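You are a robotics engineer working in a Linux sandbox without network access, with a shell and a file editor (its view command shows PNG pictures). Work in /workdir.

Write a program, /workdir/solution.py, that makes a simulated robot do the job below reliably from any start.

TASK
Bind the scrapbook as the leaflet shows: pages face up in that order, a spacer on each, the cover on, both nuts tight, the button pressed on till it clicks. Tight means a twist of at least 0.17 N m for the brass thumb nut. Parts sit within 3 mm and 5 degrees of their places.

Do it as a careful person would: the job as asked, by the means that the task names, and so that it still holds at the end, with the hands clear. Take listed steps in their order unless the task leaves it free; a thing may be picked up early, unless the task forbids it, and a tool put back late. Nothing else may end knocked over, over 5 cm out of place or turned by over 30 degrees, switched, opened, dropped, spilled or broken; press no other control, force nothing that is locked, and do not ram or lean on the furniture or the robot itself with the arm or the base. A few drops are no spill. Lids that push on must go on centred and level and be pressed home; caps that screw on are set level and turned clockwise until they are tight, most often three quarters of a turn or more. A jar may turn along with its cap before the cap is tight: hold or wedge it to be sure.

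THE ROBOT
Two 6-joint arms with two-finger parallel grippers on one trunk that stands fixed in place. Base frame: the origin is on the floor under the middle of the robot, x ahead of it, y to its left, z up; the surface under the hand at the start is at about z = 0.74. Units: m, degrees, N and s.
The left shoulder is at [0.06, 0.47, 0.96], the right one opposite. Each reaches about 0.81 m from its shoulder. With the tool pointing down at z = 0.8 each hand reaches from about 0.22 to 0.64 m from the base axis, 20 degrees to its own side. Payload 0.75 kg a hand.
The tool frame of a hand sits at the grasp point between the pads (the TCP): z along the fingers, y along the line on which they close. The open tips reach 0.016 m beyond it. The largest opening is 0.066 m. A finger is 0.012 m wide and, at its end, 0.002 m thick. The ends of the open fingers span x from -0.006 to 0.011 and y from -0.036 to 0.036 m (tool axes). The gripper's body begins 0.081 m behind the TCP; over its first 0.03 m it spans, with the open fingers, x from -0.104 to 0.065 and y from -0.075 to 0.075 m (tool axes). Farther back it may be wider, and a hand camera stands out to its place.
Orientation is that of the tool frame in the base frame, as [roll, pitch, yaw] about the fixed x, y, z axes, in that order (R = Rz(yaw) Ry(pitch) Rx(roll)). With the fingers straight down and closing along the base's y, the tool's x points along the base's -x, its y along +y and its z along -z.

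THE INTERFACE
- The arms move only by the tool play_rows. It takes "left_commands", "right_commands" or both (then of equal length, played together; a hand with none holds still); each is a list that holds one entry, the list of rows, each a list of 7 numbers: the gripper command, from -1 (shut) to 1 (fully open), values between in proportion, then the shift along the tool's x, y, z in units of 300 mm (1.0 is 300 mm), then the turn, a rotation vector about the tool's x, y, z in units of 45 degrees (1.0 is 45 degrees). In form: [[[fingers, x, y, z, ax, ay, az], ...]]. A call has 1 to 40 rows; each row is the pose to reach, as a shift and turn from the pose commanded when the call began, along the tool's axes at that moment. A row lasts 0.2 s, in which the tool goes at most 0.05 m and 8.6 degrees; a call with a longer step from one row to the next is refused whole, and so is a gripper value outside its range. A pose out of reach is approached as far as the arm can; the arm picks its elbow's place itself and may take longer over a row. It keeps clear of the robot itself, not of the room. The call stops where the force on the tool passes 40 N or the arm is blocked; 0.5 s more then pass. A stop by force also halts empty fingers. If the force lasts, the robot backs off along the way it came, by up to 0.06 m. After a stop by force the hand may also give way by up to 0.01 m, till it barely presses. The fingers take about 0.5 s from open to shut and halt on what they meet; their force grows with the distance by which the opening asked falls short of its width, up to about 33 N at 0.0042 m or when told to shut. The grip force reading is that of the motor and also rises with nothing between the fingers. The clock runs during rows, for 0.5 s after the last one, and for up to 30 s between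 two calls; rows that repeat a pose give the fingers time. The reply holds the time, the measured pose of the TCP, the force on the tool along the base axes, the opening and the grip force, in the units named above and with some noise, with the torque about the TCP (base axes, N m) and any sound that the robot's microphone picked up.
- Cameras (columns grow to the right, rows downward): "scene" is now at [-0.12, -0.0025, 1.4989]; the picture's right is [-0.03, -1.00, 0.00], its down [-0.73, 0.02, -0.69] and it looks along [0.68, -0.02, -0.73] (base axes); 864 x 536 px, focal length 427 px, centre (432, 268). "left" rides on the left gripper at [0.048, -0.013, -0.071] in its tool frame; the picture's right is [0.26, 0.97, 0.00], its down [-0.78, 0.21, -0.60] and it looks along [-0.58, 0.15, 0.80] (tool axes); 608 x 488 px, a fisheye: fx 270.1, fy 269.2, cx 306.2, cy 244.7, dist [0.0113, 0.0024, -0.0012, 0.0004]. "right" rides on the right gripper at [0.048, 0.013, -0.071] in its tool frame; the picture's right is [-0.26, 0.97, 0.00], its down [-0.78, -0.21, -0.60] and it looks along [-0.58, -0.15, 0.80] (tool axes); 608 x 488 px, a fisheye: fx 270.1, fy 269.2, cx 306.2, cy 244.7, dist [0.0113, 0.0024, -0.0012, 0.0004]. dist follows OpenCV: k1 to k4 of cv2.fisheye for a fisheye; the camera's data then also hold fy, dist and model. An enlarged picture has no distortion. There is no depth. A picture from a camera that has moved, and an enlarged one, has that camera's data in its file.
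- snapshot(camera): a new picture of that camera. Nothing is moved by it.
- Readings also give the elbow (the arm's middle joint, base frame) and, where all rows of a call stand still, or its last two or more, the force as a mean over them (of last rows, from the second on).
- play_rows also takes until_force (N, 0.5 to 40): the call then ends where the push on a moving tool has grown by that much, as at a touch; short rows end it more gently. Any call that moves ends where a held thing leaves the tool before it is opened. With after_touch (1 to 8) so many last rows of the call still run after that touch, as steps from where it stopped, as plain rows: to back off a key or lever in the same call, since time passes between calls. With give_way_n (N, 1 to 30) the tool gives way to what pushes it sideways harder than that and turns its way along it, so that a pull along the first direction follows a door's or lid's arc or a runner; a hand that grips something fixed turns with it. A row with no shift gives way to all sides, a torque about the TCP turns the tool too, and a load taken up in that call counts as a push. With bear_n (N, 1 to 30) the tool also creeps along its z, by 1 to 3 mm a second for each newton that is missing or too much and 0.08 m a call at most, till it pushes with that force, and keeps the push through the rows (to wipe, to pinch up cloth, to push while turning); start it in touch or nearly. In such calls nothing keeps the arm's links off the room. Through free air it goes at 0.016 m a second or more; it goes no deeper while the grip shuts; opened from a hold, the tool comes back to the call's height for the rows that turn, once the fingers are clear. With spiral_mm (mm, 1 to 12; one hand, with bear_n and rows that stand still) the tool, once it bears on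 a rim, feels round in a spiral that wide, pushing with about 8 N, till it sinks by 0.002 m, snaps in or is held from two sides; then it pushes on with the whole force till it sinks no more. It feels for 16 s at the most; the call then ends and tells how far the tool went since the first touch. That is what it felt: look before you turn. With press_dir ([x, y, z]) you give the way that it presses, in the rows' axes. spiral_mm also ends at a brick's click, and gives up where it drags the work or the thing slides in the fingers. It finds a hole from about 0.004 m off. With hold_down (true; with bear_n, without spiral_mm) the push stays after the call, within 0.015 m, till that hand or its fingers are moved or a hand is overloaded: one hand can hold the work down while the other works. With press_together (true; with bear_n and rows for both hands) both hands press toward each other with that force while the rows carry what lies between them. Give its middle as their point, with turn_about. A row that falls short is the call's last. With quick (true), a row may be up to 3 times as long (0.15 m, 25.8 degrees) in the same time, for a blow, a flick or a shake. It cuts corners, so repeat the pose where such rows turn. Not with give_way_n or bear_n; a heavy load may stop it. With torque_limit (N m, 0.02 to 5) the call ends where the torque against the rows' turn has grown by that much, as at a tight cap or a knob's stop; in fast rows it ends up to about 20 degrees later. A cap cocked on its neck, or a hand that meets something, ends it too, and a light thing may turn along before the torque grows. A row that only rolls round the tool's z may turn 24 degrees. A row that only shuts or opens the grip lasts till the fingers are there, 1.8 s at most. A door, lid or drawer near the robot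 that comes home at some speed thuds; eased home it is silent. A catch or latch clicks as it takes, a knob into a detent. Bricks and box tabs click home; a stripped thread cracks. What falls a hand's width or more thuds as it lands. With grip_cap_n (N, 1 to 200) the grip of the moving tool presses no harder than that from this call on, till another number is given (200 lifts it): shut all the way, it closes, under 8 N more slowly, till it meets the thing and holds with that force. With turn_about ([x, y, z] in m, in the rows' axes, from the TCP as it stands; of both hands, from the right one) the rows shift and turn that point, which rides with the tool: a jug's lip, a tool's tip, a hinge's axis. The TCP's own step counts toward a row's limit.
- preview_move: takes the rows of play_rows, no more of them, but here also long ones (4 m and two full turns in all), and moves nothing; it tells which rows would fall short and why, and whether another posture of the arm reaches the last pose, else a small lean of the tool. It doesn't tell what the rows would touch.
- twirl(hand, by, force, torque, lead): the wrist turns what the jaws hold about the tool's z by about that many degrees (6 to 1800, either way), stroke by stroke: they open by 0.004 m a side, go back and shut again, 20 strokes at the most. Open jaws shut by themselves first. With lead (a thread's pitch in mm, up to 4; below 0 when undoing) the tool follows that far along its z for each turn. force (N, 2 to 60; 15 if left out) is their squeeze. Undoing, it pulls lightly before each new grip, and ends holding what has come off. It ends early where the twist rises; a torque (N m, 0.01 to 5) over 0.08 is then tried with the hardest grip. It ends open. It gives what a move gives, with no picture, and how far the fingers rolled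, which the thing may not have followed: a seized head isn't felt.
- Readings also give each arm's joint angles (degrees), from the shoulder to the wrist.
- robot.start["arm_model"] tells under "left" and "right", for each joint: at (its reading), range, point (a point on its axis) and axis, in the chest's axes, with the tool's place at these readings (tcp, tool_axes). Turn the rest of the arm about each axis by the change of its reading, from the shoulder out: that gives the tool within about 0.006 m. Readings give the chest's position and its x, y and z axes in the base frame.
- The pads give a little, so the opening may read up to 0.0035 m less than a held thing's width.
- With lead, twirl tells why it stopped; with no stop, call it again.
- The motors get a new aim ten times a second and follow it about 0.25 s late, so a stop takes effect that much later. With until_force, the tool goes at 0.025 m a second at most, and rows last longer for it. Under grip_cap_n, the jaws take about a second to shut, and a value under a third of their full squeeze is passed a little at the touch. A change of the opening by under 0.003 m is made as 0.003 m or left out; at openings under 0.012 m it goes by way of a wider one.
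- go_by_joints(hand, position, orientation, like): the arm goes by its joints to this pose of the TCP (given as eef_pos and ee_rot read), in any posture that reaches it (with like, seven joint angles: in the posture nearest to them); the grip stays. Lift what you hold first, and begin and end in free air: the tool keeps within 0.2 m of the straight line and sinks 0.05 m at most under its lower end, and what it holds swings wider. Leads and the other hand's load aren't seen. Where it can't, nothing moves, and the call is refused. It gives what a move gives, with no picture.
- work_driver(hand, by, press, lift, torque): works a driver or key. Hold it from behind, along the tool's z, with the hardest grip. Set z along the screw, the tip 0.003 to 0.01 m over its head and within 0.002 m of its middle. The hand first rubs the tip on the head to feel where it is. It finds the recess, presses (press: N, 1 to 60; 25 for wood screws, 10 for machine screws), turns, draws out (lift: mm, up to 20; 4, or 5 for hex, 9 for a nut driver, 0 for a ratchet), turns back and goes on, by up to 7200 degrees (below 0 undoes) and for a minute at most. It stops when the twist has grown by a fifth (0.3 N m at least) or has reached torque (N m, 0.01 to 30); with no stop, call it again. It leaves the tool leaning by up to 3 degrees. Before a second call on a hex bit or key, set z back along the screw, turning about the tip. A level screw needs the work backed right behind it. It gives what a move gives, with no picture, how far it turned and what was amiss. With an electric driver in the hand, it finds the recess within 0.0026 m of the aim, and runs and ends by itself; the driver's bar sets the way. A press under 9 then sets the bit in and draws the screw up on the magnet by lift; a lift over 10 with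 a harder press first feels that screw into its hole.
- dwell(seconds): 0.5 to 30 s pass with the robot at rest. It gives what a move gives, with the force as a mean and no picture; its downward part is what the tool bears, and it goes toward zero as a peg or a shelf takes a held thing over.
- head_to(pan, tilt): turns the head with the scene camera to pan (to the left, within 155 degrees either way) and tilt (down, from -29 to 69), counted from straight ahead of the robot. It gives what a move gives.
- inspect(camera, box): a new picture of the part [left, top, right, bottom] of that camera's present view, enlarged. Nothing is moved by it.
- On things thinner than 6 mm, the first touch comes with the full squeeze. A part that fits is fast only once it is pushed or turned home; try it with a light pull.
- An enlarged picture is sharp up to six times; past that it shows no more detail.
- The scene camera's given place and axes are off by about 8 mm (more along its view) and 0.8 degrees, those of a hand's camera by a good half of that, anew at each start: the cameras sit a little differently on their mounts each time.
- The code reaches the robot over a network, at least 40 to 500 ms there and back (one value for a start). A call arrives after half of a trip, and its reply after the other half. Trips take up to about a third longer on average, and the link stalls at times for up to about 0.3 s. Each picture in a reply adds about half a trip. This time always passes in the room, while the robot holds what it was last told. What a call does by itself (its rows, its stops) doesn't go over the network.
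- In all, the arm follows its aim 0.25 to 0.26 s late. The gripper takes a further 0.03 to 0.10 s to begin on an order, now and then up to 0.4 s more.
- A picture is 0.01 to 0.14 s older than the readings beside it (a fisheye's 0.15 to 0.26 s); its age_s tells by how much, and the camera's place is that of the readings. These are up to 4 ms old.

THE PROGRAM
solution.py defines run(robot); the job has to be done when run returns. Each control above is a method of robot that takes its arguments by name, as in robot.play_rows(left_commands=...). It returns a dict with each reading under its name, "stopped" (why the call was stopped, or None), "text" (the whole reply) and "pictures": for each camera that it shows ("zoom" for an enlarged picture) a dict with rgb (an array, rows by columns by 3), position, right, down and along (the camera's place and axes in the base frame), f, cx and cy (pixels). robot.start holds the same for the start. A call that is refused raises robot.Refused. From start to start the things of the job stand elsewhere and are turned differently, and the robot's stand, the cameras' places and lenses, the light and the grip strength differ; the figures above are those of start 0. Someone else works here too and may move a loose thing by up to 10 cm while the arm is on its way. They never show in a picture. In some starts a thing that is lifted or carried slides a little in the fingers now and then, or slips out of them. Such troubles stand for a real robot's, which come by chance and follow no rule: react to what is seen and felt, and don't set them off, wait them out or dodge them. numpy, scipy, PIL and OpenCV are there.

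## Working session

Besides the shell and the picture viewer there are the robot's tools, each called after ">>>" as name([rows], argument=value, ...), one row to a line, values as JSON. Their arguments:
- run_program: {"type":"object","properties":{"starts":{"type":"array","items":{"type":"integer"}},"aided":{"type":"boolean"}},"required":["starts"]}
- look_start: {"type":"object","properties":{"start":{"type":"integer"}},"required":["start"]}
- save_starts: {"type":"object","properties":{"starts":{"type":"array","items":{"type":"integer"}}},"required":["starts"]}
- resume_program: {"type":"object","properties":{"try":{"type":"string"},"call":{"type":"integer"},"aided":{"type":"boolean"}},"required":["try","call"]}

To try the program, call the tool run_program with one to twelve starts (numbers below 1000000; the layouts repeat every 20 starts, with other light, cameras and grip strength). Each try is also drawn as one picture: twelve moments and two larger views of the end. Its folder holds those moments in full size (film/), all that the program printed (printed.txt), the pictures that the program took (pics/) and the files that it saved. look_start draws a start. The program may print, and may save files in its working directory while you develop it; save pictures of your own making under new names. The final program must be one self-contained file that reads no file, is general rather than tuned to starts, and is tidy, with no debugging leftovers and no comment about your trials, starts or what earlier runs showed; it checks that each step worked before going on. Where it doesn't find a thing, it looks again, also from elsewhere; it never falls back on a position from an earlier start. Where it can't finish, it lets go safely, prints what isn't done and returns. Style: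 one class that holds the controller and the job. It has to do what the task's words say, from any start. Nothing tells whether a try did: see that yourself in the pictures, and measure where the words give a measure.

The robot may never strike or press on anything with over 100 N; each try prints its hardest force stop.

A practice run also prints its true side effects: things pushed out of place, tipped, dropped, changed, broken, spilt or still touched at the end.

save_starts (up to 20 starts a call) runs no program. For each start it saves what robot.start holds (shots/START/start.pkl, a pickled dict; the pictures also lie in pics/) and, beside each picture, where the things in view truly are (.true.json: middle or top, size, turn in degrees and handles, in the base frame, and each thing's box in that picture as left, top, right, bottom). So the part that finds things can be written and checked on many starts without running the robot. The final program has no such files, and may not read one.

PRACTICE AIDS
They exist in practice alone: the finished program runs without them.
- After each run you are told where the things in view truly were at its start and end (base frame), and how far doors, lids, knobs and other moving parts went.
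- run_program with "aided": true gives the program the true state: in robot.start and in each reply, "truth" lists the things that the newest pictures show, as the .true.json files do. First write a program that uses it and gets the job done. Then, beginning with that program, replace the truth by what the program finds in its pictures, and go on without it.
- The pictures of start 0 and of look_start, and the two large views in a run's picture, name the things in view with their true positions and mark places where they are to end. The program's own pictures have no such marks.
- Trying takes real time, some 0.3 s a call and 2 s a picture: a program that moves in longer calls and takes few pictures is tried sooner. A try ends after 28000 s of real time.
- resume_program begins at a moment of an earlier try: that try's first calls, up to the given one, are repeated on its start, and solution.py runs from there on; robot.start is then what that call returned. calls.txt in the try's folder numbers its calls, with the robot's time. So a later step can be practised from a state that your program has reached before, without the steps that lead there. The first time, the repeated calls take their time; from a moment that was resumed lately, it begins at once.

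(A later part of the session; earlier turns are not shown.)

```bash
cd /workdir; cat src/40_job.py src/45_finish.py
```

```text
    # ------------------------------------------------------------ taking and laying down

    def boxes(self, but=None):
        """What a hand or a part must keep clear of. The board and the table are set a little lower than they are."""
        book = self.book
        boxes = [STAND, (pose((0.5, 0, TABLE_TOP - 0.053)), (1, 2, 0.1)), (self.board @ pose((0, 0, -0.0085)), BOARD),
                 (book, (0.162, 0.122, 0.001)), (book @ pose((0, 0, self.stack / 2)), (*SHEET[:2], self.stack + 0.016)),
                 (book @ pose((SPINE, 0, POST_TOP / 2)), (0.006, 2 * HOLE_OFFSET + 0.006, POST_TOP))]
        boxes += [(self.board @ pose((*peg, 0.004)), (0.005, 0.005, 0.008)) for peg in PEGS]
        return boxes + [box_of(kind, at) for kind, poses in self.parts.items() for at in poses if at is not but]

    def sight(self, view, kind, at):
        """The pose of a part that should lie about there, or None."""
        if kind in ('nut', 'button'):
            found = fit(view, MODELS[kind], at, spread_of(3, 0.7, 0.7, 0))
        elif kind == 'spacer':
            odd = tilt_of(at) > 6 * DEG
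            guesses = [at @ pose(turn=(roll * DEG, 0, 0)) for roll in ((0, -12, 12) if odd else (0,))]
            found = best_fit(view, MODELS[kind], guesses, spread_of(4, 5, 8, 3) if odd else spread_of(2.5, 2, 1.5, 2), 80)
        else:
            found = fit(view, MODELS[kind], at, spread_of(2.5, 1.5, 1, 2))
        self.trace('sight', view, kind, at, found)
        return found.at if found.share > 0.62 and found.count > 35 else None

    def reach_for(self, grasp, kind, at):
        """Brings the open fingers down round the part, checking its place on the way. Gives its pose, or None."""
        arm = grasp.arm
        self.park(self.right if arm is self.left else self.left)
        arm.opening = OPEN
        self.travel(arm, shifted(at @ grasp.grip, z=0.065), hold=0)
        for _ in range(4):
            planned = at @ grasp.grip
            off = self.settle(arm, shifted(planned, z=0.028), within=0.001 if kind == 'nut' else 0.0015)
            self.play((arm, []), hold=0)
            at = self.sight(self.hand_view(arm), kind, at)
            if at is None:
                return None
            at = levelled(at)
            change = twist_of(inverse(planned) @ at @ grasp.grip)
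            if off < 0.003 and np.linalg.norm(change[:2]) < 0.002 and np.linalg.norm(change[3:]) < 2.5 * DEG:
                self.set_grip(arm, grasp.opening)
                short = self.lower(arm, at @ grasp.grip)
                self.trace('lowered', arm, at @ grasp.grip)
                if short < 0.003:
                    return at
                self.let_go(arm, grasp.opening)
                break
        return None

    def take(self, grasp, kind, listed):
        """Picks the part up and gives its pose in the hand, or None where it is not there or did not come along."""
        arm, at = grasp.arm, self.reach_for(grasp, kind, listed)
        if at is None:
            return None
        held = inverse(self.tool(arm)) @ at
        self.set_grip(arm, 0)
        if self.holds(arm, kind):
            self.play((arm, [(shifted(arm.aim, z=0.03), 0.01)]), hold=0)
            if self.holds(arm, kind):
                self.parts[kind] = [other for other in self.parts[kind] if other is not listed]
                return shifted(held, y=-(held @ grasp.grip)[1, 3])
        self.let_go(arm, grasp.opening)
        return None

    @staticmethod
    def holds(arm, kind):
        return -0.006 < arm.gap - WIDTHS[kind] < 0.004

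    def let_go(self, arm, opening):
        self.set_grip(arm, opening)
        self.play((arm, [(shifted(arm.aim, z=0.03), 0.01), (shifted(arm.aim, z=0.06), 0.02)]), hold=0)

    def in_hand(self, view, arm, kind, held):
        """How the held part sits in the hand now, or None where it is not to be seen there."""
        tool = self.tool(arm)
        for spread in (spread_of(1.5, 1, 1.5, 1.5), spread_of(4, 3, 6, 6)):
            found = fit(view, MODELS[kind], tool @ held, spread * ((1, 1, 1, 0.3, 0.3, 0) if kind in ('nut', 'button') else 1), 80)
            self.trace('held', view, kind, tool @ held, found)
            if found.share > 0.65 and found.count > 25:
                return inverse(tool) @ found.at
        return None

    def free_place(self, arm, kind, held, but=None):
        """Where the arm can lay the held part so that the left hand gets it best, or None. A sheet may go on free risers."""
        size, middle = BOXES[kind]
        height = SHEET[2] if kind in SHEETS else size[2] / 2 - middle
        level = [flat((x, y, height), yaw * DEG) for x in np.arange(-0.12, 0.121, 0.01)
                 for y in np.arange(-0.40, 0.401, 0.01) for yaw in range(0, 360, 30)]
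        raised = [flat(riser[:3, 3], yaw * DEG) for riser in self.risers for yaw in range(0, 360, 30) if kind in SHEETS]
        places = self.board @ np.array(level + raised)
        cost = strain(arm, places @ inverse(held))
        places, cost = places[cost < np.inf], cost[cost < np.inf]
        cost += 3 * stretch(self.left, places) + np.min([strain(self.left, places @ grip) + price + HOP * (not final)
                                                         for final in (True, False) for grip, price in grasps(kind, final)], axis=0)
        margin = {'spacer': (0.012, 0.03), 'nut': (0.03, 0.03), 'button': (0.03, 0.03)}.get(kind, (0.012, 0.012))
        outline, hand = grid(*np.add(size[:2], margin), count=21), carry(inverse(held), hand_points(WIDTHS[kind] + 0.01))
        boxes = self.boxes(but)
        risers = [(self.board @ riser @ pose((0, 0, -0.007)), RISERS) for riser in self.risers]
        for at in places[np.argsort(cost)[:np.isfinite(cost).sum()]]:
            below = carry(at, outline) * (1, 1, 0) + (0, 0, BOARD_TOP + 0.003)
            on_risers = at[2, 3] > BOARD_TOP + height + 0.003
            if (over(self.board, BOARD, corners_of(box_of(kind, at)), 0.012).all()
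                    and clearance(below, boxes[3:] + risers * (not on_risers)) > 0 and clearance(carry(at, hand), boxes) > 0.002):
                return at
        return None

    def lay_down(self, arm, kind, held, at):
        """Lays the held part at that place. False if it was lost on the way."""
        self.travel(arm, shifted(at @ inverse(held), z=0.065))
        held = self.in_hand(self.hand_view(arm), arm, kind, held) if self.holds(arm, kind) else None
        if held is None:
            return False
        goal = at @ inverse(held)
        self.settle(arm, shifted(goal, z=0.028), held[:3, 3], within=0.002)
        self.lower(arm, shifted(goal, z=0.001), held[:3, 3])
        self.let_go(arm, WIDTHS[kind] + 0.01)
        self.parts[kind].append(at)
        return True

    def choose(self, kind, poses, seats):
        """The best grasp on one of these parts, counting the hops that it leaves to do, and that part's pose."""
        ways = [(self.left, seats, 0)] * bool(seats) + [(self.left, (), HOP), (self.right, (), 2 * HOP)]
        choices = [(best_grasp(arm, kind, at, self.boxes(but=at), targets), at, hops) for at in poses for arm, targets, hops in ways]
        self.trace('choose', kind, np.array([choice[0].cost for choice in choices]))
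        return min(choices, key=lambda choice: choice[0].cost + choice[2] - 20 * choice[1][1, 3])[:2]

    def fetch(self, kind, seats):
        """Gets a part into the left hand, fit for one of the seats, and gives its pose there.

        A part that lies too far or awkwardly for that is first laid somewhere better, by either hand.
        Where there is no room to do so, the small part that is most in the way goes first.
        """
        for _ in range(12):
            if self.parts[kind]:
                moved, (grasp, at) = kind, self.choose(kind, self.parts[kind], seats)
                if grasp.cost < np.inf and not grasp.seats:
                    place = self.free_place(grasp.arm, kind, inverse(grasp.grip), but=at)
                    small = [(other, at) for other in ('nut', 'button', 'spacer') for at in self.parts[other]]
                    if place is None and small:
                        moved, at = min(small, key=lambda pair: np.linalg.norm(pair[1][:2, 3] - PASSING))
                        grasp, at = self.choose(moved, [at], ())
                        place = grasp.cost < np.inf and self.free_place(grasp.arm, moved, inverse(grasp.grip), but=at)
                if grasp.cost < np.inf and (grasp.seats or place is not None):
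                    held = self.take(grasp, moved, at)
                    if held is not None and grasp.seats:
                        return held
                    if held is not None and self.lay_down(grasp.arm, moved, held, place):
                        continue
            self.survey()
        raise Unfinished(f'the {NAMES[kind]} could not be picked up')

    # ------------------------------------------------------------ the board

    def touch_end(self, arm):
        """Brings the shut fingers, their flat backs upright, down beside the board's end. Gives their pose in touch."""
        boxes, gap = self.boxes()[3:], 0.008
        tools = [self.board @ hand_down((x, arm.side * (BOARD[1] / 2 + gap), 0.005 - BOARD[2]), -arm.side * np.pi / 2, 10 * DEG)
                 @ pose((0, 0, -TIP)) for x in sorted(np.arange(-0.1, 0.11, 0.005), key=abs)]
        tool = max(tools, key=lambda tool: min(0.015, clearance(carry(tool, hand_points(0)), boxes)))
        arm.opening = 0
        self.travel(arm, shifted(tool, z=0.07), hold=0)
        self.settle(arm, shifted(tool, z=0.035), within=0.002)
        if self.lower(arm, tool) > 0.003:
            raise Unfinished('the fingers do not get down beside the board')
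        return shifted(tool, y=-arm.side * gap)

    def leave_end(self, arm):
        slack = self.aim_at(arm, arm.q)
        away = shifted(slack, y=arm.side * 0.012)
        self.play((arm, [(slack, 0.01), (away, 0.006), (shifted(away, z=0.08), 0.02)]), hold=0)

    def loaded_aim(self, arm, goal, stride):
        """The aim for a stride towards the goal under the present load, which keeps the joints off their aims."""
        shift, turn = self.miss(arm, goal, (0, 0, TIP))
        tip = carry(self.tool(arm), (0, 0, TIP))
        ahead = pose(tip + np.clip(shift * (0.7, 1, 0.4), -stride, stride), 0.5 * turn) @ pose(-tip) @ self.tool(arm)
        return chain(arm, readings_for(arm, ahead, arm.q) + solve(arm, arm.aim, arm.q) - arm.q)[0]

    def push_board(self, distance):
        """Pushes the board along y with the hand at the end that it moves away from."""
        arm = self.right if distance > 0 else self.left
        goal = shifted(self.touch_end(arm), y=distance)
        for _ in range(int(abs(distance) / 0.02) + 8):
            if self.miss(arm, goal, (0, 0, TIP))[0][1] * np.sign(distance) < 0.004:
                break
            self.play((arm, [(self.loaded_aim(arm, goal, 0.025), 0.005)]), hold=0)
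            self.trace('push', arm, goal, (0, 0, TIP))
        self.leave_end(arm)

    def draw_board(self, distance):
        """Moves the board along x, pinched by its ends between the two hands."""
        arms = self.left, self.right
        goals = [shifted(self.touch_end(arm), x=distance) for arm in arms]
        for _ in range(int(abs(distance) / 0.015) + 8):
            misses = [self.miss(arm, goal, (0, 0, TIP))[0] for arm, goal in zip(arms, goals)]
            if max(miss[0] * np.sign(distance) for miss in misses) < 0.005:
                break
            paths = []
            for arm, miss in zip(arms, misses):
                pinch = -arm.side * 0.03 - (arm.aim[1, 3] - self.aim_at(arm, arm.q)[1, 3])
                pinched = shifted(arm.aim, y=pinch)
                paths.append((arm, [(pinched, 0.005), (shifted(pinched, x=np.clip(miss[0], -0.02, 0.02)), 0.003)]))
            self.play(*paths, hold=0)
            for arm, goal in zip(arms, goals):
                self.trace('draw', arm, goal, (0, 0, TIP))
        self.play(*[(arm, [(self.aim_at(arm, arm.q), 0.006)]) for arm in arms], hold=0)
        for arm in arms:
            self.leave_end(arm)

    def move_board(self, place):
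        """Slides the board, with all that lies on it, to that place."""
        for axis, move in ((0, self.draw_board), (1, self.push_board)):
            for _ in range(3):
                distance = place[axis] - self.board[axis, 3]
                if abs(distance) < (0.015, 0.025)[axis]:
                    break
                move(distance)
                self.book = None
                self.survey()

    # ------------------------------------------------------------ the book

    def locate_book(self):
        """Measures the back cover and its posts closely, with the left hand's camera from several sides."""
        arm, found = self.left, []
        model = np.vstack([posts_model(0.002), prism(oblong(*SHEET[:2]), 0, 0, 0.006, foot=False)])
        for x, y, lean in BOOK_LOOKOUTS:
            self.travel(arm, self.book @ hand_down((x, y, POST_TOP + 0.045), np.pi / 2, lean * DEG))
            view = self.hand_view(arm)
            seen = fit(view, model, self.book, spread_of(2, 1, 0.3, 1), 100)
            self.trace('posts', view, model, self.book, seen)
            self.trace('posts', view, posts_model(0.002), seen.at, fit(view, posts_model(0.002), seen.at, spread_of(0.7, 0.1, 0.1, 0.3)))
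            if seen.share > 0.7:
                found.append(twist_of(inverse(self.book @ pose((SPINE, 0, 0))) @ seen.at @ pose((SPINE, 0, 0))))
        if len(found) < 2:
            raise Unfinished('the back cover with its posts is not to be seen')
        self.book = self.book @ pose((SPINE, 0, 0)) @ step(np.median(found, axis=0) * (1, 1, 1, 0, 0, 1)) @ pose((-SPINE, 0, 0))

    def seats(self, kind):
        """The poses in which the next part of that kind may lie on the stack."""
        if kind == 'spacer':
            return [self.book @ flat((SPINE, 0, self.stack + SPACER[2] / 2), yaw) for yaw in (-np.pi / 2, np.pi / 2)]
        return [self.book @ pose((0, 0, self.stack + SHEET[2]))]

    def hover(self, kind, held, goal, point):
        """Settles the held part at the goal, with the point exact. Gives how it sits in the hand, or None if lost."""
        arm = self.left
        self.travel(arm, shifted(goal @ inverse(held), z=0.035))
        for attempt in range(4):
            before, held = held, self.in_hand(self.hand_view(arm), arm, kind, held) if self.holds(arm, kind) else None
            if held is None or attempt and np.linalg.norm((carry(held, point) - carry(before, point))[:2]) < 0.0007:
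                break
            self.settle(arm, goal @ inverse(held), carry(held, point), within=0.0006)
            self.trace('settled', arm, goal @ inverse(held), carry(held, point))
            self.play((arm, []), hold=0)
        return held

    def thread(self, kind, held):
        """Lowers the held sheet or spacer over the posts and leaves it on the stack. False if that did not work."""
        arm = self.left
        seat = min(self.seats(kind), key=lambda seat: strain(arm, seat @ inverse(held)))
        thickness, holes = (SPACER[2], (0, 0, 0)) if kind == 'spacer' else (SHEET[2], (SPINE, 0, 0))
        tips = POST_TOP - self.stack
        for x, y in SEARCH:
            aimed = shifted(seat, x, y)
            held = self.hover(kind, held, shifted(aimed, z=tips + 0.010), holes)
            if held is None:
                return False
            self.lower(arm, shifted(aimed, z=tips + 0.002) @ inverse(held), carry(held, holes))
            self.trace('at tips', arm, shifted(aimed, z=tips + 0.002) @ inverse(held), carry(held, holes))
            short = self.lower(arm, shifted(aimed, z=tips - 0.009) @ inverse(held), carry(held, holes), stride=0.005, play=0.0005)
            self.trace('threaded', arm, shifted(aimed, z=tips - 0.009) @ inverse(held), carry(held, holes))
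            now = self.in_hand(self.hand_view(arm), arm, kind, held)
            if now is not None and short < 0.003 and abs((self.tool(arm) @ (now - held) @ (*holes, 1))[2]) < 0.003:
                break
            self.play((arm, [(shifted(arm.aim, z=0.03), 0.005)]), hold=0)
        else:
            return False
        self.lower(arm, shifted(seat, z=0.001) @ inverse(held), carry(held, holes), play=0.001)
        self.trace('seated', arm, shifted(seat, z=0.001) @ inverse(held), carry(held, holes))
        self.let_go(arm, WIDTHS[kind] + 0.012)
        arm.opening = OPEN
        self.play((arm, [(self.aim_for(arm, shifted(seat, 0.01, 0, max(tips, 0.02) + 0.025) @ inverse(held)), 0.02)]))
        found = self.sight(self.hand_view(arm), kind, seat)
        self.stack += thickness
        self.wanted[kind] -= 1
        return found is not None

    # ------------------------------------------------------------ the nuts and the button

    def roll(self, arm, angle, **options):
        """Turns the wrist alone, till the hand is rolled by that angle from the middle of its range."""
        for _ in range(2):
            left = np.clip(arm.q[5] - angle, -ROLL, ROLL)
            if abs(left) > 5 * DEG and not self.play((arm, [(arm.aim @ pose(turn=(0, 0, left)), 1)]), hold=0, **options):
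                return False
        return True

    def twist(self, arm):
        """The torque with which the wrist turns clockwise."""
        return -np.dot(self.reply[arm.hand + '_moment'], arm.read[:3, 2])

    def straddle(self, nut, pad):
        """Brings the left hand's fingers round the nut on its post, that far from the wrist's axis."""
        arm = self.left
        heading = np.arctan2(*(nut[:2, 3] - arm.base[:2, 3])[::-1])
        grip = hand_down((0, 0, TIP - KNURL - 0.0005), heading + 30 * DEG) @ pose((-pad, 0, 0))
        return self.reach_for(Record(arm=arm, grip=grip, opening=NUT[0] + 0.010), 'nut', pose(nut[:3, 3])) is not None

    def run_down(self):
        """Spins the nut between the fingers down its thread, stroke by stroke, till it bears on the cover."""
        arm = self.left
        arm.aim = shifted(arm.aim, z=-0.002)
        for _ in range(11):
            self.set_grip(arm, 0)
            free = self.holds(arm, 'nut') and self.roll(arm, -ROLL, torque_limit=0.15)
            self.trace('stroke', arm, self.tool(arm))
            self.set_grip(arm, NUT[0] + 0.010)
            if not free:
                break
            self.roll(arm, ROLL)
        self.let_go(arm, NUT[0] + 0.010)

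    def tighten(self):
        """Turns the nut between the fingers on in small steps. Gives the greatest twist, less the wrist's own friction."""
        arm, idle, twists = self.left, [], [0.0]
        for _ in range(3):
            self.play((arm, [(arm.aim @ pose(turn=(0, 0, 3 * DEG)), 1)]), hold=1)
            idle.append(self.twist(arm))
        self.set_grip(arm, 0)
        while len(twists) < 22 and max(twists) < FIRM and self.holds(arm, 'nut'):
            self.play((arm, [(arm.aim @ pose((PAD / 2, 0, 0), (0, 0, 4 * DEG)) @ pose((-PAD / 2, 0, 0)), 1)]), hold=1)
            twists.append(self.twist(arm) - np.mean(idle))
        self.trace('tighten', np.array(idle) * 1e3, np.array(twists) * 1e3)
        self.let_go(arm, NUT[0] + 0.010)
        return max(twists)
```

```bash
cd /workdir; cat src/15_find.py src/17_leaflet.py
```

```text
def sheet_model():
    holes = [rim(0.0038, (SPINE, y, 0)) for y in (-HOLE_OFFSET, HOLE_OFFSET)]
    return np.vstack([prism(oblong(*SHEET[:2]), -SHEET[2], 0, 0.004), *holes])


def spacer_model():
    body = prism(oblong(*SPACER[:2]), -SPACER[2] / 2, SPACER[2] / 2, 0.003, foot=False)
    return np.vstack([body, placed(body, pose(turn=(np.pi, 0, 0))), SPACER_HOLES])


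def round_model(radius, height, face, chamfer):
    """A round part with a flat face of that radius on top."""
    return np.vstack([rim(face, (0, 0, 0), 32), rim(radius, (0, 0, -height), 24, up=-1, outer=True),
                      rod(radius, 0, 0, -height, -chamfer, 0.003)])


def board_model():
    """The board's outline, in which the short ends count as much as the long sides."""
    outline = prism(oblong(*BOARD[:2]), -BOARD[2], 0, 0.004)
    return outline[(np.abs(outline[:, 3]) > 0.5) | (np.arange(len(outline)) % 3 == 0)]


def posts_model(bare_from):
    """The posts above that height, in the back cover's frame."""
    return np.vstack([rod(0.003, SPINE, y, bare_from, POST_TOP - 0.003, 0.0015) for y in (-HOLE_OFFSET, HOLE_OFFSET)])


SPACER_HOLES = np.vstack([rim(0.00375, (x, 0, up * SPACER[2] / 2), up=up)
                          for x in (-HOLE_OFFSET, HOLE_OFFSET) for up in (-1, 1)])
MODELS = dict.fromkeys(PAGES, sheet_model()) | {
    'cover': np.vstack([sheet_model(), prism(oblong(*LABEL), 0, RELIEF, 0.003)]), 'spacer': spacer_model(),
    'nut': np.vstack([round_model(0.0117, KNURL, 0.0111, 0.001), rim(0.0033, (0, 0, 0))]),
    'button': np.vstack([round_model(0.013, BUTTON[1], 0.0118, 0.0012), rim(0.013, (0, 0, -0.0012), 32, outer=True)]),
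    'stud': round_model(0.003, STUD[2], 0.002, 0.002), 'board': board_model()}


# ---------------------------------------------------------------- finding things in the scene picture

AREA = ((0.15, 0.78), (-0.66, 0.70))
PLAN_HEIGHT = 0.76


def spread_of(level, height, tilt, yaw):
    return np.array([level * MM, level * MM, height * MM, tilt * DEG, tilt * DEG, yaw * DEG])


def plan_of(view, height):
    """The work area at that height as seen from above: a pixel to the millimetre, rows along x."""
    x, y = np.meshgrid(np.arange(*AREA[0], MM), np.arange(*AREA[1], MM), indexing='ij')
    pixels = project(view, np.c_[x.ravel(), y.ravel(), np.full(x.size, height)])
    return sample(view.rgb, pixels.reshape(*x.shape, 2))


def patches(mask, least, most, close=0, trim=0):
    """Middle, yaw of the long side and elongation of each patch of a plan's mask with an area (mm2) in that range."""
    mask = cv2.morphologyEx(mask.astype(np.uint8), cv2.MORPH_CLOSE, disc(close))
    outlines = cv2.findContours(mask, cv2.RETR_LIST, cv2.CHAIN_APPROX_SIMPLE)[0]
    mask[:] = 0
    for outline in outlines:
        if least / 2 - 8 < -cv2.contourArea(outline, oriented=True) + 1 < 2 * most:
            cv2.drawContours(mask, [outline], 0, 1, -1)
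    mask = cv2.morphologyEx(mask, cv2.MORPH_OPEN, disc(trim))
    found = []
    for contour in cv2.findContours(mask, cv2.RETR_EXTERNAL, cv2.CHAIN_APPROX_SIMPLE)[0]:
        (row, column), sides, angle = cv2.minAreaRect(contour[:, 0, ::-1].copy())
        if least <= cv2.contourArea(contour) + cv2.arcLength(contour, True) / 2 <= most:
            found.append(Record(middle=np.array([row * MM + AREA[0][0], column * MM + AREA[1][0]]),
                                yaw=(angle + 90 * (sides[1] > sides[0])) * DEG,
                                elongation=(max(sides) + 1) / (min(sides) + 1)))
    return found


def tinted_patches(plan, name, least, most, close, trim):
    """The patches of that tint under the several limits that other light may call for, each once."""
    hue, spread, saturation, brightness = TINTS[name]
    found = []
    for ease in (1.0, 0.82, 1.15, 0.65):
        tint = hue, spread, (saturation[0] * ease, saturation[1]), (brightness[0], brightness[1] * ease ** 2)
        for patch in patches(tinted(plan, tint if name == 'cover' else (*tint[:3], brightness)), least, most, close, trim):
            if all(np.linalg.norm(patch.middle - other.middle) > 0.003 for other in found):
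                found.append(patch)
    return found


def best_fit(view, model, guesses, spread, tries=40):
    fits = [fit(view, model, guess, spread, tries) for guess in guesses]
    return max(fits, key=lambda found: found.share, default=Record(share=0.0))


def distinct(fits, least, apart=0.015):
    """The poses of the fits with at least that share; of those at one place only the best."""
    kept = []
    for found in sorted(fits, key=lambda found: -found.share):
        if found.share > least and all(np.linalg.norm(found.at[:3, 3] - at[:3, 3]) > apart for at in kept):
            kept.append(found.at)
    return kept


def find_board(view):
    """The board, sought as an oblong with much wood inside its outline and little just outside."""
    cell, middle = 0.004, np.array([55, 120])
    plan = cv2.resize(plan_of(view, BOARD_TOP), None, fx=MM / cell, fy=MM / cell, interpolation=cv2.INTER_AREA)
    hue, spread, saturation, brightness = TINTS['board']
    guesses = []
    for ease in (1.0, 1.3, 0.7):
        wood = tinted(plan, (hue, spread, (saturation[0] * ease, saturation[1]), brightness)).astype(np.float32)
        matches = []
        for yaw in np.arange(-12, 12.1, 1) * DEG:
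            template = np.zeros(2 * middle + 1, np.float32)
            for margin, weight in ((0.05, -2), (0, 1)):
                corners = oblong(BOARD[0] + margin, BOARD[1] + margin) @ flat((0, 0, 0), yaw)[:2, :2].T / cell + middle
                cv2.fillConvexPoly(template, np.rint(16 * corners[:, ::-1]).astype(np.int32), weight, shift=4)
            score = cv2.matchTemplate(wood, template, cv2.TM_CCORR)
            place = (np.unravel_index(score.argmax(), score.shape) + middle + 0.4) * cell + np.array(AREA)[:, 0]
            matches.append((score.max(), flat((*place, BOARD_TOP), yaw)))
        guesses.append(max(matches, key=lambda match: match[0])[1])
    found = best_fit(view, MODELS['board'], guesses, spread_of(12, 12, 0.8, 1.2), 100)
    lifted = [found.at @ pose((0, y, z)) for y in (-0.004, 0, 0.004) for z in (-0.007, 0, 0.007)]
    found = best_fit(view, MODELS['board'], lifted, spread_of(4, 5, 0.5, 0.3))
    return found.at if found.share > 0.6 else None


def colour_at(view, points):
    return np.median(sample(view.rgb, project(view, points)[:, None])[:, 0], axis=0)


def grid(length, width, x=0.0, count=12):
    return np.array([(x + u * length, v * width, 0) for u in np.linspace(-0.5, 0.5, count)
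                     for v in np.linspace(-0.5, 0.5, count)])


def balanced(view, board, cast=1.0):
    """The view with exposure and colour cast evened out, going by the board's bare wood."""
    bare = np.vstack([grid(0.02, 0.8, -0.005), grid(0.12, 0.16, -0.08)])
    gain = WOOD * cast / colour_at(view, carry(board, bare))
    return Record(**vars(view) | {'rgb': np.minimum(view.rgb * gain, 255).astype(np.float32)})


def sheet_named(colour):
    """The sheet whose paper is nearest to that colour."""
    def shade(rgb):
        return np.r_[np.array(rgb) / np.max(rgb), 0.5 * np.log(np.max(rgb))]
    return min(SHEETS, key=lambda name: np.linalg.norm(shade(colour) - shade(PAPER[name])))


def find_sheets(view, plan):
    height = BOARD_TOP + RISER + SHEET[2]
    fits = [fit(view, MODELS[name], flat((*patch.middle, height), patch.yaw + half), spread_of(4, 2, 1.5, 3))
            for name in SHEETS for patch in tinted_patches(plan, name, 7000, 20000, 3, 6) for half in (0, np.pi)]
    found = {name: [] for name in SHEETS}
    for at in distinct(fits, 0.55, apart=0.05):
        found[sheet_named(colour_at(view, carry(at, grid(0.105, 0.09, 0.012))))].append(at)
    return found


def holes_in(plan):
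    """Middles of the small round spots of a plan that are much darker than what lies round them."""
    bright = cv2.GaussianBlur(plan.max(axis=2), (0, 0), 0.8)
    around = cv2.morphologyEx(bright, cv2.MORPH_CLOSE, disc(7))
    found = []
    for darkness in (0.3, 0.45, 0.6):
        for patch in patches(bright < darkness * around, 8, 110):
            if patch.elongation < 2.2 and all(np.linalg.norm(patch.middle - other) > 0.004 for other in found):
                found.append(patch.middle)
    return found


def tint_share(view, points, name):
    return tinted(sample(view.rgb, project(view, points)[:, None]), TINTS[name]).mean()


def moved_to_height(view, point, height):
    """The point at that height on the line of sight through the given one."""
    eye = view.frame[:3, 3]
    return eye + (point - eye) * (height - eye[2]) / (point[2] - eye[2])


def over(frame, size, point, margin=0.0):
    """Whether the point lies over or under the oblong of that size, widened by the margin."""
    return (np.abs(carry(inverse(frame), point)[..., :2]) < np.array(size[:2]) / 2 + margin).all(axis=-1)


def spacer_between(view, holes, height, rise, roll):
    """The spacer whose holes are seen there, if they are about that high, one by rise above the other; else None."""
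    one, other = (moved_to_height(view, hole, height + up * rise / 2) for hole, up in zip(holes, (1, -1)))
    span = one - other
    face = flat((one + other) / 2, np.arctan2(span[1], span[0])) @ pose(turn=(0, -rise / 0.06, 0)) @ pose(turn=(roll, 0, 0))
    if abs(np.linalg.norm(span) - 2 * HOLE_OFFSET) > 0.005 or face[:3, 2] @ (view.frame[:3, 3] - face[:3, 3]) < 0.2:
        return None
    return face @ pose((0, 0, -SPACER[2] / 2))


def find_spacers(view, holes, board):
    """The spacers, found by their pairs of holes: flat, tipped over the board's edge, rolled or on edge."""
    fits = []
    for pair in [(one, other) for index, one in enumerate(holes) for other in holes[:index]]:
        strip = pair[0] + np.linspace(0.15, 0.85, 15)[:, None] * (pair[1] - pair[0])
        if abs(np.linalg.norm(pair[0] - pair[1]) - 2 * HOLE_OFFSET) > 0.016 or tint_share(view, strip, 'spacer') < 0.7:
            continue
        level = (BOARD_TOP if over(board, BOARD, strip[7]) else TABLE_TOP) + SPACER[2]
        ways = [(level, 0, 0, spread_of(1.5, 0.3, 1, 2))]
        ways += [(BOARD_TOP + 0.006, rise, 0, spread_of(2, 2, 4, 2)) for rise in (-0.01, 0.01)]
        ways += [(BOARD_TOP + 0.002, 0, roll * DEG, spread_of(2, 2, 8, 2)) for roll in (0, 35, -35, 90, -90)]
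        found = Record(share=0.0)
        for height, rise, roll, spread in ways:
            guess = spacer_between(view, pair, height, rise, roll)
            if guess is not None and found.share < 0.9:
                other = fit(view, MODELS['spacer'], guess, spread)
                found = other if other.share > found.share + 0.04 else found
        if found.share > 0 and fit(view, SPACER_HOLES, found.at, spread_of(0.3, 0.3, 0.1, 0.1)).share > 0.5:
            fits.append(found)
    return distinct(fits, 0.6)


def find_round(view, plan, holes, name):
    """The nuts, which must show a hole, or the button."""
    height = (NUT if name == 'nut' else BUTTON)[1]
    fits = []
    for patch in tinted_patches(plan, name, 300, 1200, 1, 4):
        middle = np.r_[patch.middle, PLAN_HEIGHT]
        if patch.elongation < 1.7 and (name == 'button' or any(np.linalg.norm(middle - hole) < 0.01 for hole in holes)):
            guess = pose(moved_to_height(view, middle, BOARD_TOP + height / 2) + (0, 0, height / 2))
            fits.append(fit(view, MODELS[name], guess, spread_of(3, 0.5, 1, 0)))
    return distinct(fits, 0.55)


def find_parts(view, board):
    """For each kind of part, the poses of those that lie about."""
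    plan = plan_of(view, PLAN_HEIGHT)
    parts = find_sheets(view, plan)
    holes = [np.r_[hole, PLAN_HEIGHT] for hole in holes_in(plan)]
    holes = [hole for hole in holes if not any(over(at, SHEET, hole) for name in SHEETS for at in parts[name])]
    parts |= {name: find_round(view, plan, holes, name) for name in ('nut', 'button')}
    holes = [hole for hole in holes if not any(over(at, (NUT[0], NUT[0]), hole) for at in parts['nut'])]
    return parts | {'spacer': find_spacers(view, holes, board)}


def order_in(rgb, focal):
    """The pages in the order of the leaflet's steps, or None where the picture does not show it.

    Each page is drawn once in full colour. Pink is too like the paled red to be sought: it has the step that is left.
    """
    shades = rgb / (rgb.max(axis=2, keepdims=True) + 8)
    spots = {}
    for name, ink in INKS.items():
        likeness = np.exp(-((shades - ink) ** 2).sum(axis=2) / 0.15 ** 2).astype(np.float32)
        blobs = cv2.GaussianBlur(likeness, (0, 0), 0.01 * focal) - cv2.GaussianBlur(likeness, (0, 0), 0.03 * focal)
        spots[name] = np.array(cv2.minMaxLoc(blobs)[3]) / focal

    def misfit(order):
        return np.linalg.norm(np.std([spots[name] - STEPS[order.index(name)] for name in spots], axis=0))
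    best = min(permutations(PAGES), key=misfit)
    return best if misfit(best) < 0.025 else None
```

```bash
cd /workdir; cat src/10_edges.py src/20_calib.py src/25_plan.py
```

```text
# ---------------------------------------------------------------- pictures

def new_view(picture, frame, rgb=None):
    """A picture with its lens and its camera's pose. `clear` marks the pixels that show the work."""
    rgb = picture['rgb'] if rgb is None else rgb
    smooth = cv2.GaussianBlur(rgb.astype(np.float32), (0, 0), 0.6)
    clear = np.zeros(rgb.shape[:2], np.uint8)
    clear[3:-3, 3:-3] = 1
    return Record(frame=frame, rgb=smooth, colour=smooth @ CONTRAST, clear=clear, dist=picture.get('dist'),
                  focal=np.array([picture['f'], picture.get('fy', picture['f'])]),
                  centre=np.array([picture['cx'], picture['cy']]) - 0.5)


def project(view, points):
    local = carry(inverse(view.frame), points)
    if view.dist is None:
        return local[:, :2] / np.maximum(local[:, 2:], 1e-3) * view.focal + view.centre
    radius = np.hypot(local[:, 0], local[:, 1]) + 1e-9
    angle = np.arctan2(radius, local[:, 2])
    bent = angle * np.polyval([*view.dist[::-1], 1], angle ** 2)
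    return local[:, :2] * (bent / radius)[:, None] * view.focal + view.centre


def sample(image, pixels, mode=cv2.INTER_LINEAR):
    pixels = np.asarray(pixels, np.float32)
    return cv2.remap(image, pixels[..., 0], pixels[..., 1], mode)


def shown(view, points):
    """Which of the points lie in a clear part of the picture."""
    return sample(view.clear, project(view, points)[:, None], cv2.INTER_NEAREST)[:, 0] > 0


def hide(view, corners):
    """Marks what lies behind the convex body with these corners as not clear."""
    if view.dist is not None:
        parts = np.linspace(0, 1, 9)[:, None, None]
        corners = (corners * parts + np.roll(corners, 1, axis=0) * (1 - parts)).reshape(-1, 3)
    cv2.fillConvexPoly(view.clear, cv2.convexHull(np.rint(project(view, corners)).astype(np.int32)), 0)


def hide_fingers(view, tool, gap):
    """Marks the fingers, whatever is dark right beside them and the lens's dark corners as not clear."""
    for side in (-1, 1):
        slices = np.array([[(x, side * (gap / 2 + y), TIP - height)
                            for x, y in [(back, 0), (front, 0), (front, thick), (back, thick)]]
                           for height, back, front, thick in FINGER])
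        for lower, upper in zip(slices, slices[1:]):
            for part in np.linspace(0, 0.75, 4):
                hide(view, carry(tool, np.vstack([lower * (1 - k) + upper * k for k in (part, part + 0.25)])))
    beside = cv2.erode(view.clear, disc(14)) == 0
    beside[:20] = False
    view.clear[beside & (view.rgb.max(axis=2) < 60)] = 0
    rows, columns = np.indices(view.clear.shape)
    view.clear[np.hypot(columns - view.centre[0], rows - view.centre[1]) > 299] = 0
    view.clear = cv2.erode(view.clear, disc(2))


def disc(radius):
    return cv2.getStructuringElement(cv2.MORPH_ELLIPSE, (2 * radius + 1, 2 * radius + 1))


def tinted(rgb, tint):
    """Where the colours have the tint: hue, hue tolerance, saturation range and brightness range."""
    hue, spread, saturation, brightness = tint
    h, s, v = np.moveaxis(cv2.cvtColor(rgb, cv2.COLOR_RGB2HSV), -1, 0)
    return ((np.abs(wrapped(h - hue, 360)) <= spread) & (s >= saturation[0]) & (s <= saturation[1])
            & (v >= brightness[0]) & (v <= brightness[1]))


# ---------------------------------------------------------------- edge models
# A model has a row for each point on an edge: the point, the edge's direction, the normals of the
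# two faces that meet there and, for the outline of a round side, its offset from the axis.

def edge(start, end, face, other, spacing, bulge=0.0):
    start, end = np.array(start, float), np.array(end, float)
    length = np.linalg.norm(end - start)
    count = max(1, round(length / spacing))
    return np.array([[*(start + (end - start) * (k + 0.5) / count), *(end - start) / length, *face, *other, bulge]
                     for k in range(count)])


def prism(corners, bottom, top, spacing, foot=True):
    """The edges of an upright prism whose corners run anticlockwise."""
    edges = []
    for a, b in zip(corners, np.roll(corners, -1, axis=0)):
        side = np.r_[b[1] - a[1], a[0] - b[0], 0] / np.linalg.norm(np.subtract(b, a))
        edges.append(edge((*a, top), (*b, top), side, (0, 0, 1), spacing))
        if foot:
            edges.append(edge((*a, bottom), (*b, bottom), side, (0, 0, -1), 2 * spacing))
    return np.vstack(edges)


def oblong(length, width, x=0.0, y=0.0):
    return np.array([(1, 1), (-1, 1), (-1, -1), (1, -1)]) * (length / 2, width / 2) + (x, y)


def circle(radius, count, x=0.0, y=0.0):
    angles = np.arange(count) * 2 * np.pi / count
    return radius * np.c_[np.cos(angles), np.sin(angles)] + (x, y)


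def rim(radius, centre, count=16, up=1, outer=False):
    """A round edge in a level face: of a hole or, if outer, of a round side."""
    return np.array([[*(np.r_[x, y, 0] * radius + centre), -y, x, 0, 0, 0, up, *((x, y, 0) if outer else (0, 0, up)), 0]
                     for x, y in circle(1, count)])


def rod(radius, x, y, bottom, top, spacing):
    return np.vstack([edge((x, y, bottom), (x, y, top), (0, 0, 0), (0, 0, 0), spacing, side * radius)
                      for side in (-1, 1)])


def placed(model, frame):
    turned = (model[:, :12].reshape(-1, 4, 3) @ frame[:3, :3].T).reshape(-1, 12)
    turned[:, :3] += frame[:3, 3]
    return np.c_[turned, model[:, 12]]


def visible_edges(view, model, at):
    """Points (in the model's frame) of the edges in sight, and the normals to them in the picture."""
    sight = carry(inverse(at), view.frame[:3, 3]) - model[:, :3]
    sight /= np.linalg.norm(sight, axis=1)[:, None]
    across = np.cross(model[:, 3:6], sight)
    slant = np.linalg.norm(across, axis=1)
    points = model[:, :3] + across * (model[:, 12] / (slant + 1e-9))[:, None]
    facing = (np.einsum('nfk,nk->nf', model[:, 6:12].reshape(-1, 2, 3), sight) > 0.02).any(axis=1)
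    seen = (facing | (model[:, 12] != 0)) & (slant > 0.1) & shown(view, carry(at, points))
    points = points[seen]
    along = project(view, carry(at, points + 1e-4 * model[seen, 3:6])) - project(view, carry(at, points))
    along /= np.linalg.norm(along, axis=1)[:, None]
    return points, np.c_[along[:, 1], -along[:, 0]]


def edges_near(view, pixels, normals, reach):
    """Offsets along the normals and strengths of the strongest edges within reach of each pixel."""
    offsets = np.arange(-reach - 1, reach + 1.1, 0.5 if reach < 8 else 1.0)
    lines = pixels[:, None] + offsets[:, None] * normals[:, None]
    along = np.c_[-normals[:, 1], normals[:, 0]][:, None]
    change = sum(sample(view.colour, lines + k * along + 0.6 * normals[:, None])
                 - sample(view.colour, lines + k * along - 0.6 * normals[:, None]) for k in (-1.3, 0, 1.3))
    slope = np.linalg.norm(change, axis=2) / 3.6 * sample(view.clear, lines, cv2.INTER_NEAREST)
    before, here, after = slope[:, :-2], slope[:, 1:-1], slope[:, 2:]
    peaks = np.where((here > before) & (here >= after) & (before > 0) & (after > 0), here, 0)
    exact = offsets[1:-1] + (offsets[1] - offsets[0]) * (after - before) / (2 * (2 * here - before - after) + 1e-6)
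    best = np.argsort(-peaks, axis=1)[:, :3 + reach // 5]
    strength = np.take_along_axis(peaks, best, axis=1)
    return np.take_along_axis(exact, best, axis=1), strength ** 2 / (strength ** 2 + FAINT ** 2)


def fit(view, model, guess, spread, tries=40):
    """The pose near the guess at which the model's edges lie on edges of the picture.

    The spread is the guess's uncertainty: six deviations in the model's frame or a matrix of such twists.
    The result has the pose, the share of the edges that were found, their number and the information on the pose.
    """
    basis = np.diag(spread) if np.ndim(spread) == 1 else np.asarray(spread)
    state = np.zeros(basis.shape[1])
    for stage in range(3):
        at = guess @ step(basis @ state)
        points, normals = visible_edges(view, model, at)
        if len(points) < 12:
            return Record(at=guess, share=0.0, count=0, information=np.zeros((6, 6)))
        pixels = project(view, carry(at, points))
        slopes = np.array([((project(view, carry(at @ step(1e-4 * unit), points)) - pixels) * normals).sum(axis=1)
                           for unit in np.eye(6)]).T / 1e-4
        jacobian = slopes @ basis
        wide = np.percentile(np.linalg.norm(jacobian, axis=1), 80)
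        reach = int(np.clip(2.5 * wide, 4, 60)) if stage == 0 else 4
        offsets, strengths = edges_near(view, pixels, normals, reach)
        offsets += (jacobian @ state)[:, None]
        states = np.random.default_rng(0).normal(size=(tries if stage == 0 else 1, len(state)))
        states[0] = state
        weight = min(0.5, 60 / len(points))
        for blur in np.r_[np.geomspace(max(reach / 6, 1.0), 0.6, 9), 0.6, 0.6]:
            misses = offsets - (states @ jacobian.T)[..., None]
            pulls = strengths * np.exp(-0.5 * np.minimum((misses / blur) ** 2, 50))
            found = pulls.sum(axis=2)
            trust = weight / blur ** 2 / (found + 0.15)
            curvature = (jacobian.T * (trust * found)[:, None]) @ jacobian + np.eye(len(state))
            pull = (trust * (pulls * misses).sum(axis=2)) @ jacobian - states
            states += np.linalg.solve(curvature, pull[..., None])[..., 0]
        best = np.argmax(weight * np.log(found + 0.15).sum(axis=1) - 0.5 * (states ** 2).sum(axis=1))
        state = states[best]
    hits = ((np.abs(misses[best]) < 1.0) & (strengths > 0.3)).any(axis=1)
    return Record(at=guess @ step(basis @ state), share=hits.mean(), count=int(hits.sum()),
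                  information=(slopes.T * (trust * found)[best]) @ slopes)


# ---------------------------------------------------------------- calibration of an arm and its camera

ERROR_SPREAD = np.r_[np.full(6, 2.0 * DEG), np.full(3, 0.012), np.full(3, 1.0 * DEG), np.full(3, 0.003),
                     np.full(3, 0.6 * DEG)]
MARK_SPREAD = spread_of(0.7, 0.2, 0.1, 0.2)
UNMODELLED = spread_of(0.3, 0.3, 0.1, 0.1)


def root_of(matrix):
    values, vectors = np.linalg.eigh(matrix)
    return vectors * np.sqrt(np.maximum(values, 0))


def doubt(arm, q, at):
    """Twists by which a thing at that pose may seem off in the arm's picture, as far as the arm is calibrated."""
    camera = true_camera(arm, q)
    slopes = np.array([twist_of(inverse(at) @ camera @ inverse(true_camera(arm, q, arm.errors + 1e-5 * unit)) @ at)
                       for unit in np.eye(len(arm.errors))]).T / 1e-5
    return root_of(slopes @ arm.covariance @ slopes.T + np.diag(spread_of(1.5, 1.5, 0.3, 0.3) ** 2))


def plain(view):
    """The view without fine patterns and weak edges, for a wide search."""
    rgb = cv2.medianBlur(view.rgb.astype(np.uint8), 11).astype(np.float32)
    return Record(**{**vars(view), 'colour': 0.35 * cv2.GaussianBlur(rgb, (0, 0), 1.0) @ CONTRAST})


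def sightings_in(view, arm, marks):
    """How the marks (kind and pose of things at rest) lie before the hand's camera."""
    middle = view.frame @ pose((0, 0, 0.15))
    model = np.vstack([placed(MODELS[kind][MODELS[kind][:, 11] > 0], inverse(middle) @ at) for kind, at in marks])
    whole = fit(plain(view), model, middle, doubt(arm, arm.q, middle), tries=300)
    sightings = []
    for index, (kind, at) in enumerate(marks):
        found = fit(view, MODELS[kind], whole.at @ inverse(middle) @ at, spread_of(1.5, 1.5, 1, 1), tries=10)
        if kind != 'board' and found.share > 0.7 and found.count > 50:
            covariance = np.linalg.inv(found.information + np.eye(6)) + np.diag(UNMODELLED ** 2)
            sightings.append(Record(q=arm.q.copy(), mark=index, seen=inverse(view.frame) @ found.at,
                                    weight=root_of(np.linalg.inv(covariance)).T))
    return sightings


def calibrate(arm, marks):
    """Fits the arm's errors to its sightings; gives the typical miss that is left, in deviations."""
    used = sorted({sighting.mark for sighting in arm.sightings})
    count = len(ERROR_SPREAD)

    def misses(state):
        places = {index: marks[index][1] @ step(MARK_SPREAD * shift)
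                  for index, shift in zip(used, state[count:].reshape(-1, 6))}
        cameras = {tuple(s.q): s.q for s in arm.sightings}
        cameras = {key: true_camera(arm, q, state[:count] * ERROR_SPREAD) for key, q in cameras.items()}
        rows = np.array([s.weight @ twist_of(inverse(cameras[tuple(s.q)] @ s.seen) @ places[s.mark])
                         for s in arm.sightings])
        rows /= (1 + (rows ** 2).sum(axis=1, keepdims=True) / 30) ** 0.25
        return np.r_[rows.ravel(), state]

    result = least_squares(misses, np.r_[arm.errors / ERROR_SPREAD, np.zeros(6 * len(used))], method='lm', ftol=1e-4)
    arm.errors = result.x[:count] * ERROR_SPREAD
    arm.covariance = np.linalg.inv(result.jac.T @ result.jac)[:count, :count] * np.outer(ERROR_SPREAD, ERROR_SPREAD)
    return np.sqrt(np.mean(result.fun[:6 * len(arm.sightings)] ** 2))


# ---------------------------------------------------------------- grasps and free room

PAD, NUT_PAD = 0.004, 0.001
# What it costs to lay a part down and take it anew, beside the costs of grasps.
HOP = 5
WRIST = 0.20
EASY_REACH, FULL_REACH, ARM_LENGTH = 0.545, 0.585, 0.606
# Sheets are taken by their raised decoration: its middle, its width and the turn of its flats.
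HANDLES = {'green': (0.012, 0, 0.054, 0), 'red': (0.012, 0.008, 0.042, 0), 'blue': (0.012, 0, 0.048, 0),
           'yellow': (0.012, -0.007, 0.034, 0), 'pink': (0.012, 0, 0.039, -22.5), 'cover': (0.010, 0.016, 0.052, 0)}
WIDTHS = {name: handle[2] for name, handle in HANDLES.items()} | {'spacer': SPACER[1], 'nut': NUT[0], 'button': BUTTON[0]}
# The box round each kind of part: its size and the height of its middle in the part's frame.
BOXES = dict.fromkeys(SHEETS, ((*SHEET[:2], 0.018), -0.001)) | {
    'spacer': (SPACER, 0), 'nut': ((0.021, 0.021, NUT[1]), -NUT[1] / 2), 'button': ((0.023, 0.023, BUTTON[1]), -BUTTON[1] / 2)}
# The robot's own stand, the pegs on the board and the place of the frame that holds the back cover.
STAND = (pose((0.0, 0, 0.73)), (0.354, 1.4, 0.2))
PEGS = ((-0.085, 0.0), (-0.085, 0.06))
RISERS = (0.10, 0.09, 0.008)
# Where both hands reach the board best.
PASSING = (0.35, 0.0)
FRAME = flat((0.06, 0, SHEET[2]), -np.pi / 2)


def box_of(kind, at):
    size, middle = BOXES[kind]
    return at @ pose((0, 0, middle)), size


def corners_of(box):
    frame, size = box
    return carry(frame, np.array([(x, y, z) for z in (-0.5, 0.5) for x, y in oblong(1, 1)]) * size)


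def clearance(points, boxes):
    """The least distance from the points to the boxes; below zero where one lies inside."""
    least = 1.0
    for frame, size in boxes:
        beyond = np.abs((points - frame[:3, 3]) @ frame[:3, :3]) - np.array(size) / 2
        least = min(least, (np.linalg.norm(np.maximum(beyond, 0), axis=1) + np.minimum(beyond.max(axis=1), 0)).min())
    return least


def hand_points(opening):
    """Points on the fingers, the gripper's body and its camera, in the tool frame."""
    heights = np.array([0, 0.004, 0.008, 0.013, 0.02, 0.03, 0.04, 0.05, 0.065, 0.08])
    back, front, thick = (np.interp(heights, np.array(FINGER)[:, 0], column) for column in np.array(FINGER)[:, 1:].T)
    fingers = [np.c_[back + (front - back) * across, side * (opening / 2 + thick * out), TIP - heights]
               for across in (0, 0.5, 1) for out in (0, 0.5, 1) for side in (-1, 1)]
    body = grid(0.169, 0.15, -0.02, 6) - (0, 0, 0.081)
    camera = grid(0.0, 0.06, 0.064, 3) - (0, 0, 0.058)
    return np.vstack([*fingers, body, camera])


def shoulder(arm):
    return arm.base[:3, 3] + arm.errors[6:9]


def stretch(arm, tools):
    """The distance from the shoulder to the wrist, for one tool pose or an array of them."""
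    return np.linalg.norm(tools[..., :3, 3] - WRIST * tools[..., :3, 2] - shoulder(arm), axis=-1)


def strain(arm, tools):
    """A cost that grows as the arm nears its full reach or the wrist the end of its roll.

    It is infinite beyond those, and where the hand would be in line with the forearm.
    """
    heading = np.arctan2(tools[..., 1, 3] - arm.base[1, 3], tools[..., 0, 3] - arm.base[0, 3])
    roll = wrapped(np.arctan2(-tools[..., 0, 1], tools[..., 1, 1]) - heading)
    reach = stretch(arm, tools)
    out = np.minimum(reach / ARM_LENGTH, 1)
    forearm = np.stack([out * np.cos(heading), out * np.sin(heading), -np.sqrt(1 - out ** 2)], axis=-1)
    bent = (forearm * tools[..., :3, 2]).sum(axis=-1) < np.cos(22 * DEG)
    cost = 100 * np.maximum(0, reach - EASY_REACH) + 0.25 * roll ** 2
    return np.where(bent & (reach > 0.22) & (reach < FULL_REACH) & (np.abs(roll) < 140 * DEG), cost, np.inf)


def upright(at):
    """A spacer's frame with the upper face on top."""
    return at if at[2, 2] >= 0 else at @ pose(turn=(np.pi, 0, 0))


def levelled(at):
    """The pose without the slight tilts that are only errors of the fit."""
    roll, pitch, yaw = Rotation.from_matrix(at[:3, :3]).as_euler('xyz')
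    angles = roll * (abs(roll) > 5 * DEG), pitch * (abs(pitch) > 2.5 * DEG), yaw
    return pose(at[:3, 3], Rotation.from_euler('xyz', angles).as_matrix())


def grasps(kind, final):
    """Tool poses in the part's frame, each with a cost. The final ones are those that suit setting it in the book."""
    if kind == 'nut' and final:
        return [(hand_down((0, 0, 0.003 - NUT[1] + TIP), yaw * DEG) @ pose((-NUT_PAD, 0, 0)), 0) for yaw in range(0, 360, 15)]
    if kind in ('nut', 'button'):
        spots = [(0, 0, 0.002 - BOXES[kind][0][2], yaw, 0) for yaw in range(0, 360, 15)]
    elif kind == 'spacer':
        spots = [(x * MM, 0, 0.0015 - SPACER[2] / 2, yaw, abs(x) / 12) for x in range(-24, 25, 8) for yaw in (0, 180)]
    else:
        x, y, _, turn = HANDLES[kind]
        spots = [(x, y, 0.0015, yaw + turn, 0) for yaw in ((90,) if final else (90, 270))]
    leans = (0,) if kind == 'button' and final else (0, 12, 20, 27, 35)
    return [(hand_down((x, y, z + 0.005 * np.sin(lean * DEG)), yaw * DEG, lean * DEG) @ pose((-PAD, 0, -TIP)), cost + lean / 20)
            for x, y, z, yaw, cost in spots for lean in leans]


def best_grasp(arm, kind, at, boxes, seats=()):
    """The cheapest way for the arm to take the part and, if there are seats, to set it in one. None costs infinitely."""
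    best = Record(cost=np.inf, arm=arm, seats=seats)
    for opening in (WIDTHS[kind] + 0.014, WIDTHS[kind] + 0.008):
        points = hand_points(min(opening, OPEN))
        for grasp, cost in grasps(kind, len(seats) > 0):
            tool = at @ grasp
            cost += strain(arm, tool) + 60 * (WIDTHS[kind] + 0.014 - opening)
            cost += min((2 * strain(arm, seat @ grasp) for seat in seats), default=0)
            if cost < best.cost:
                room = clearance(carry(tool, points), boxes)
                cost += 1000 * max(0, 0.004 - room) if room > -0.002 else np.inf
                if cost < best.cost:
                    best = Record(cost=cost, grip=grasp, opening=opening, arm=arm, seats=seats)
    return best


def table_room(view, board):
    """How far the table goes on beyond the board's near edge and beyond its left end."""
    rooms, steps = [], np.arange(0.012, 0.30, 0.002)
    for starts, way in (([(-BOARD[0] / 2, y, 0) for y in np.linspace(-0.42, 0.42, 15)], (-1, 0, 0)),
                        ([(x, BOARD[1] / 2, 0) for x in np.linspace(-0.05, 0.14, 9)], (0, 1, 0))):
        points = carry(board, np.array(starts)[:, None] + steps[:, None] * way - (0, 0, BOARD[2]))
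        colours = np.log(sample(view.rgb, project(view, points.reshape(-1, 3)).reshape(len(starts), -1, 2)) + 10)
        profile = np.median(colours, axis=0)
        jumps = np.linalg.norm((profile[2:] - profile[:-2]) @ (CONTRAST * (1, 2, 2)), axis=1) > 0.15
        rooms.append(steps[np.argmax(jumps) + 1] if jumps.any() else steps[-1])
    return rooms
```

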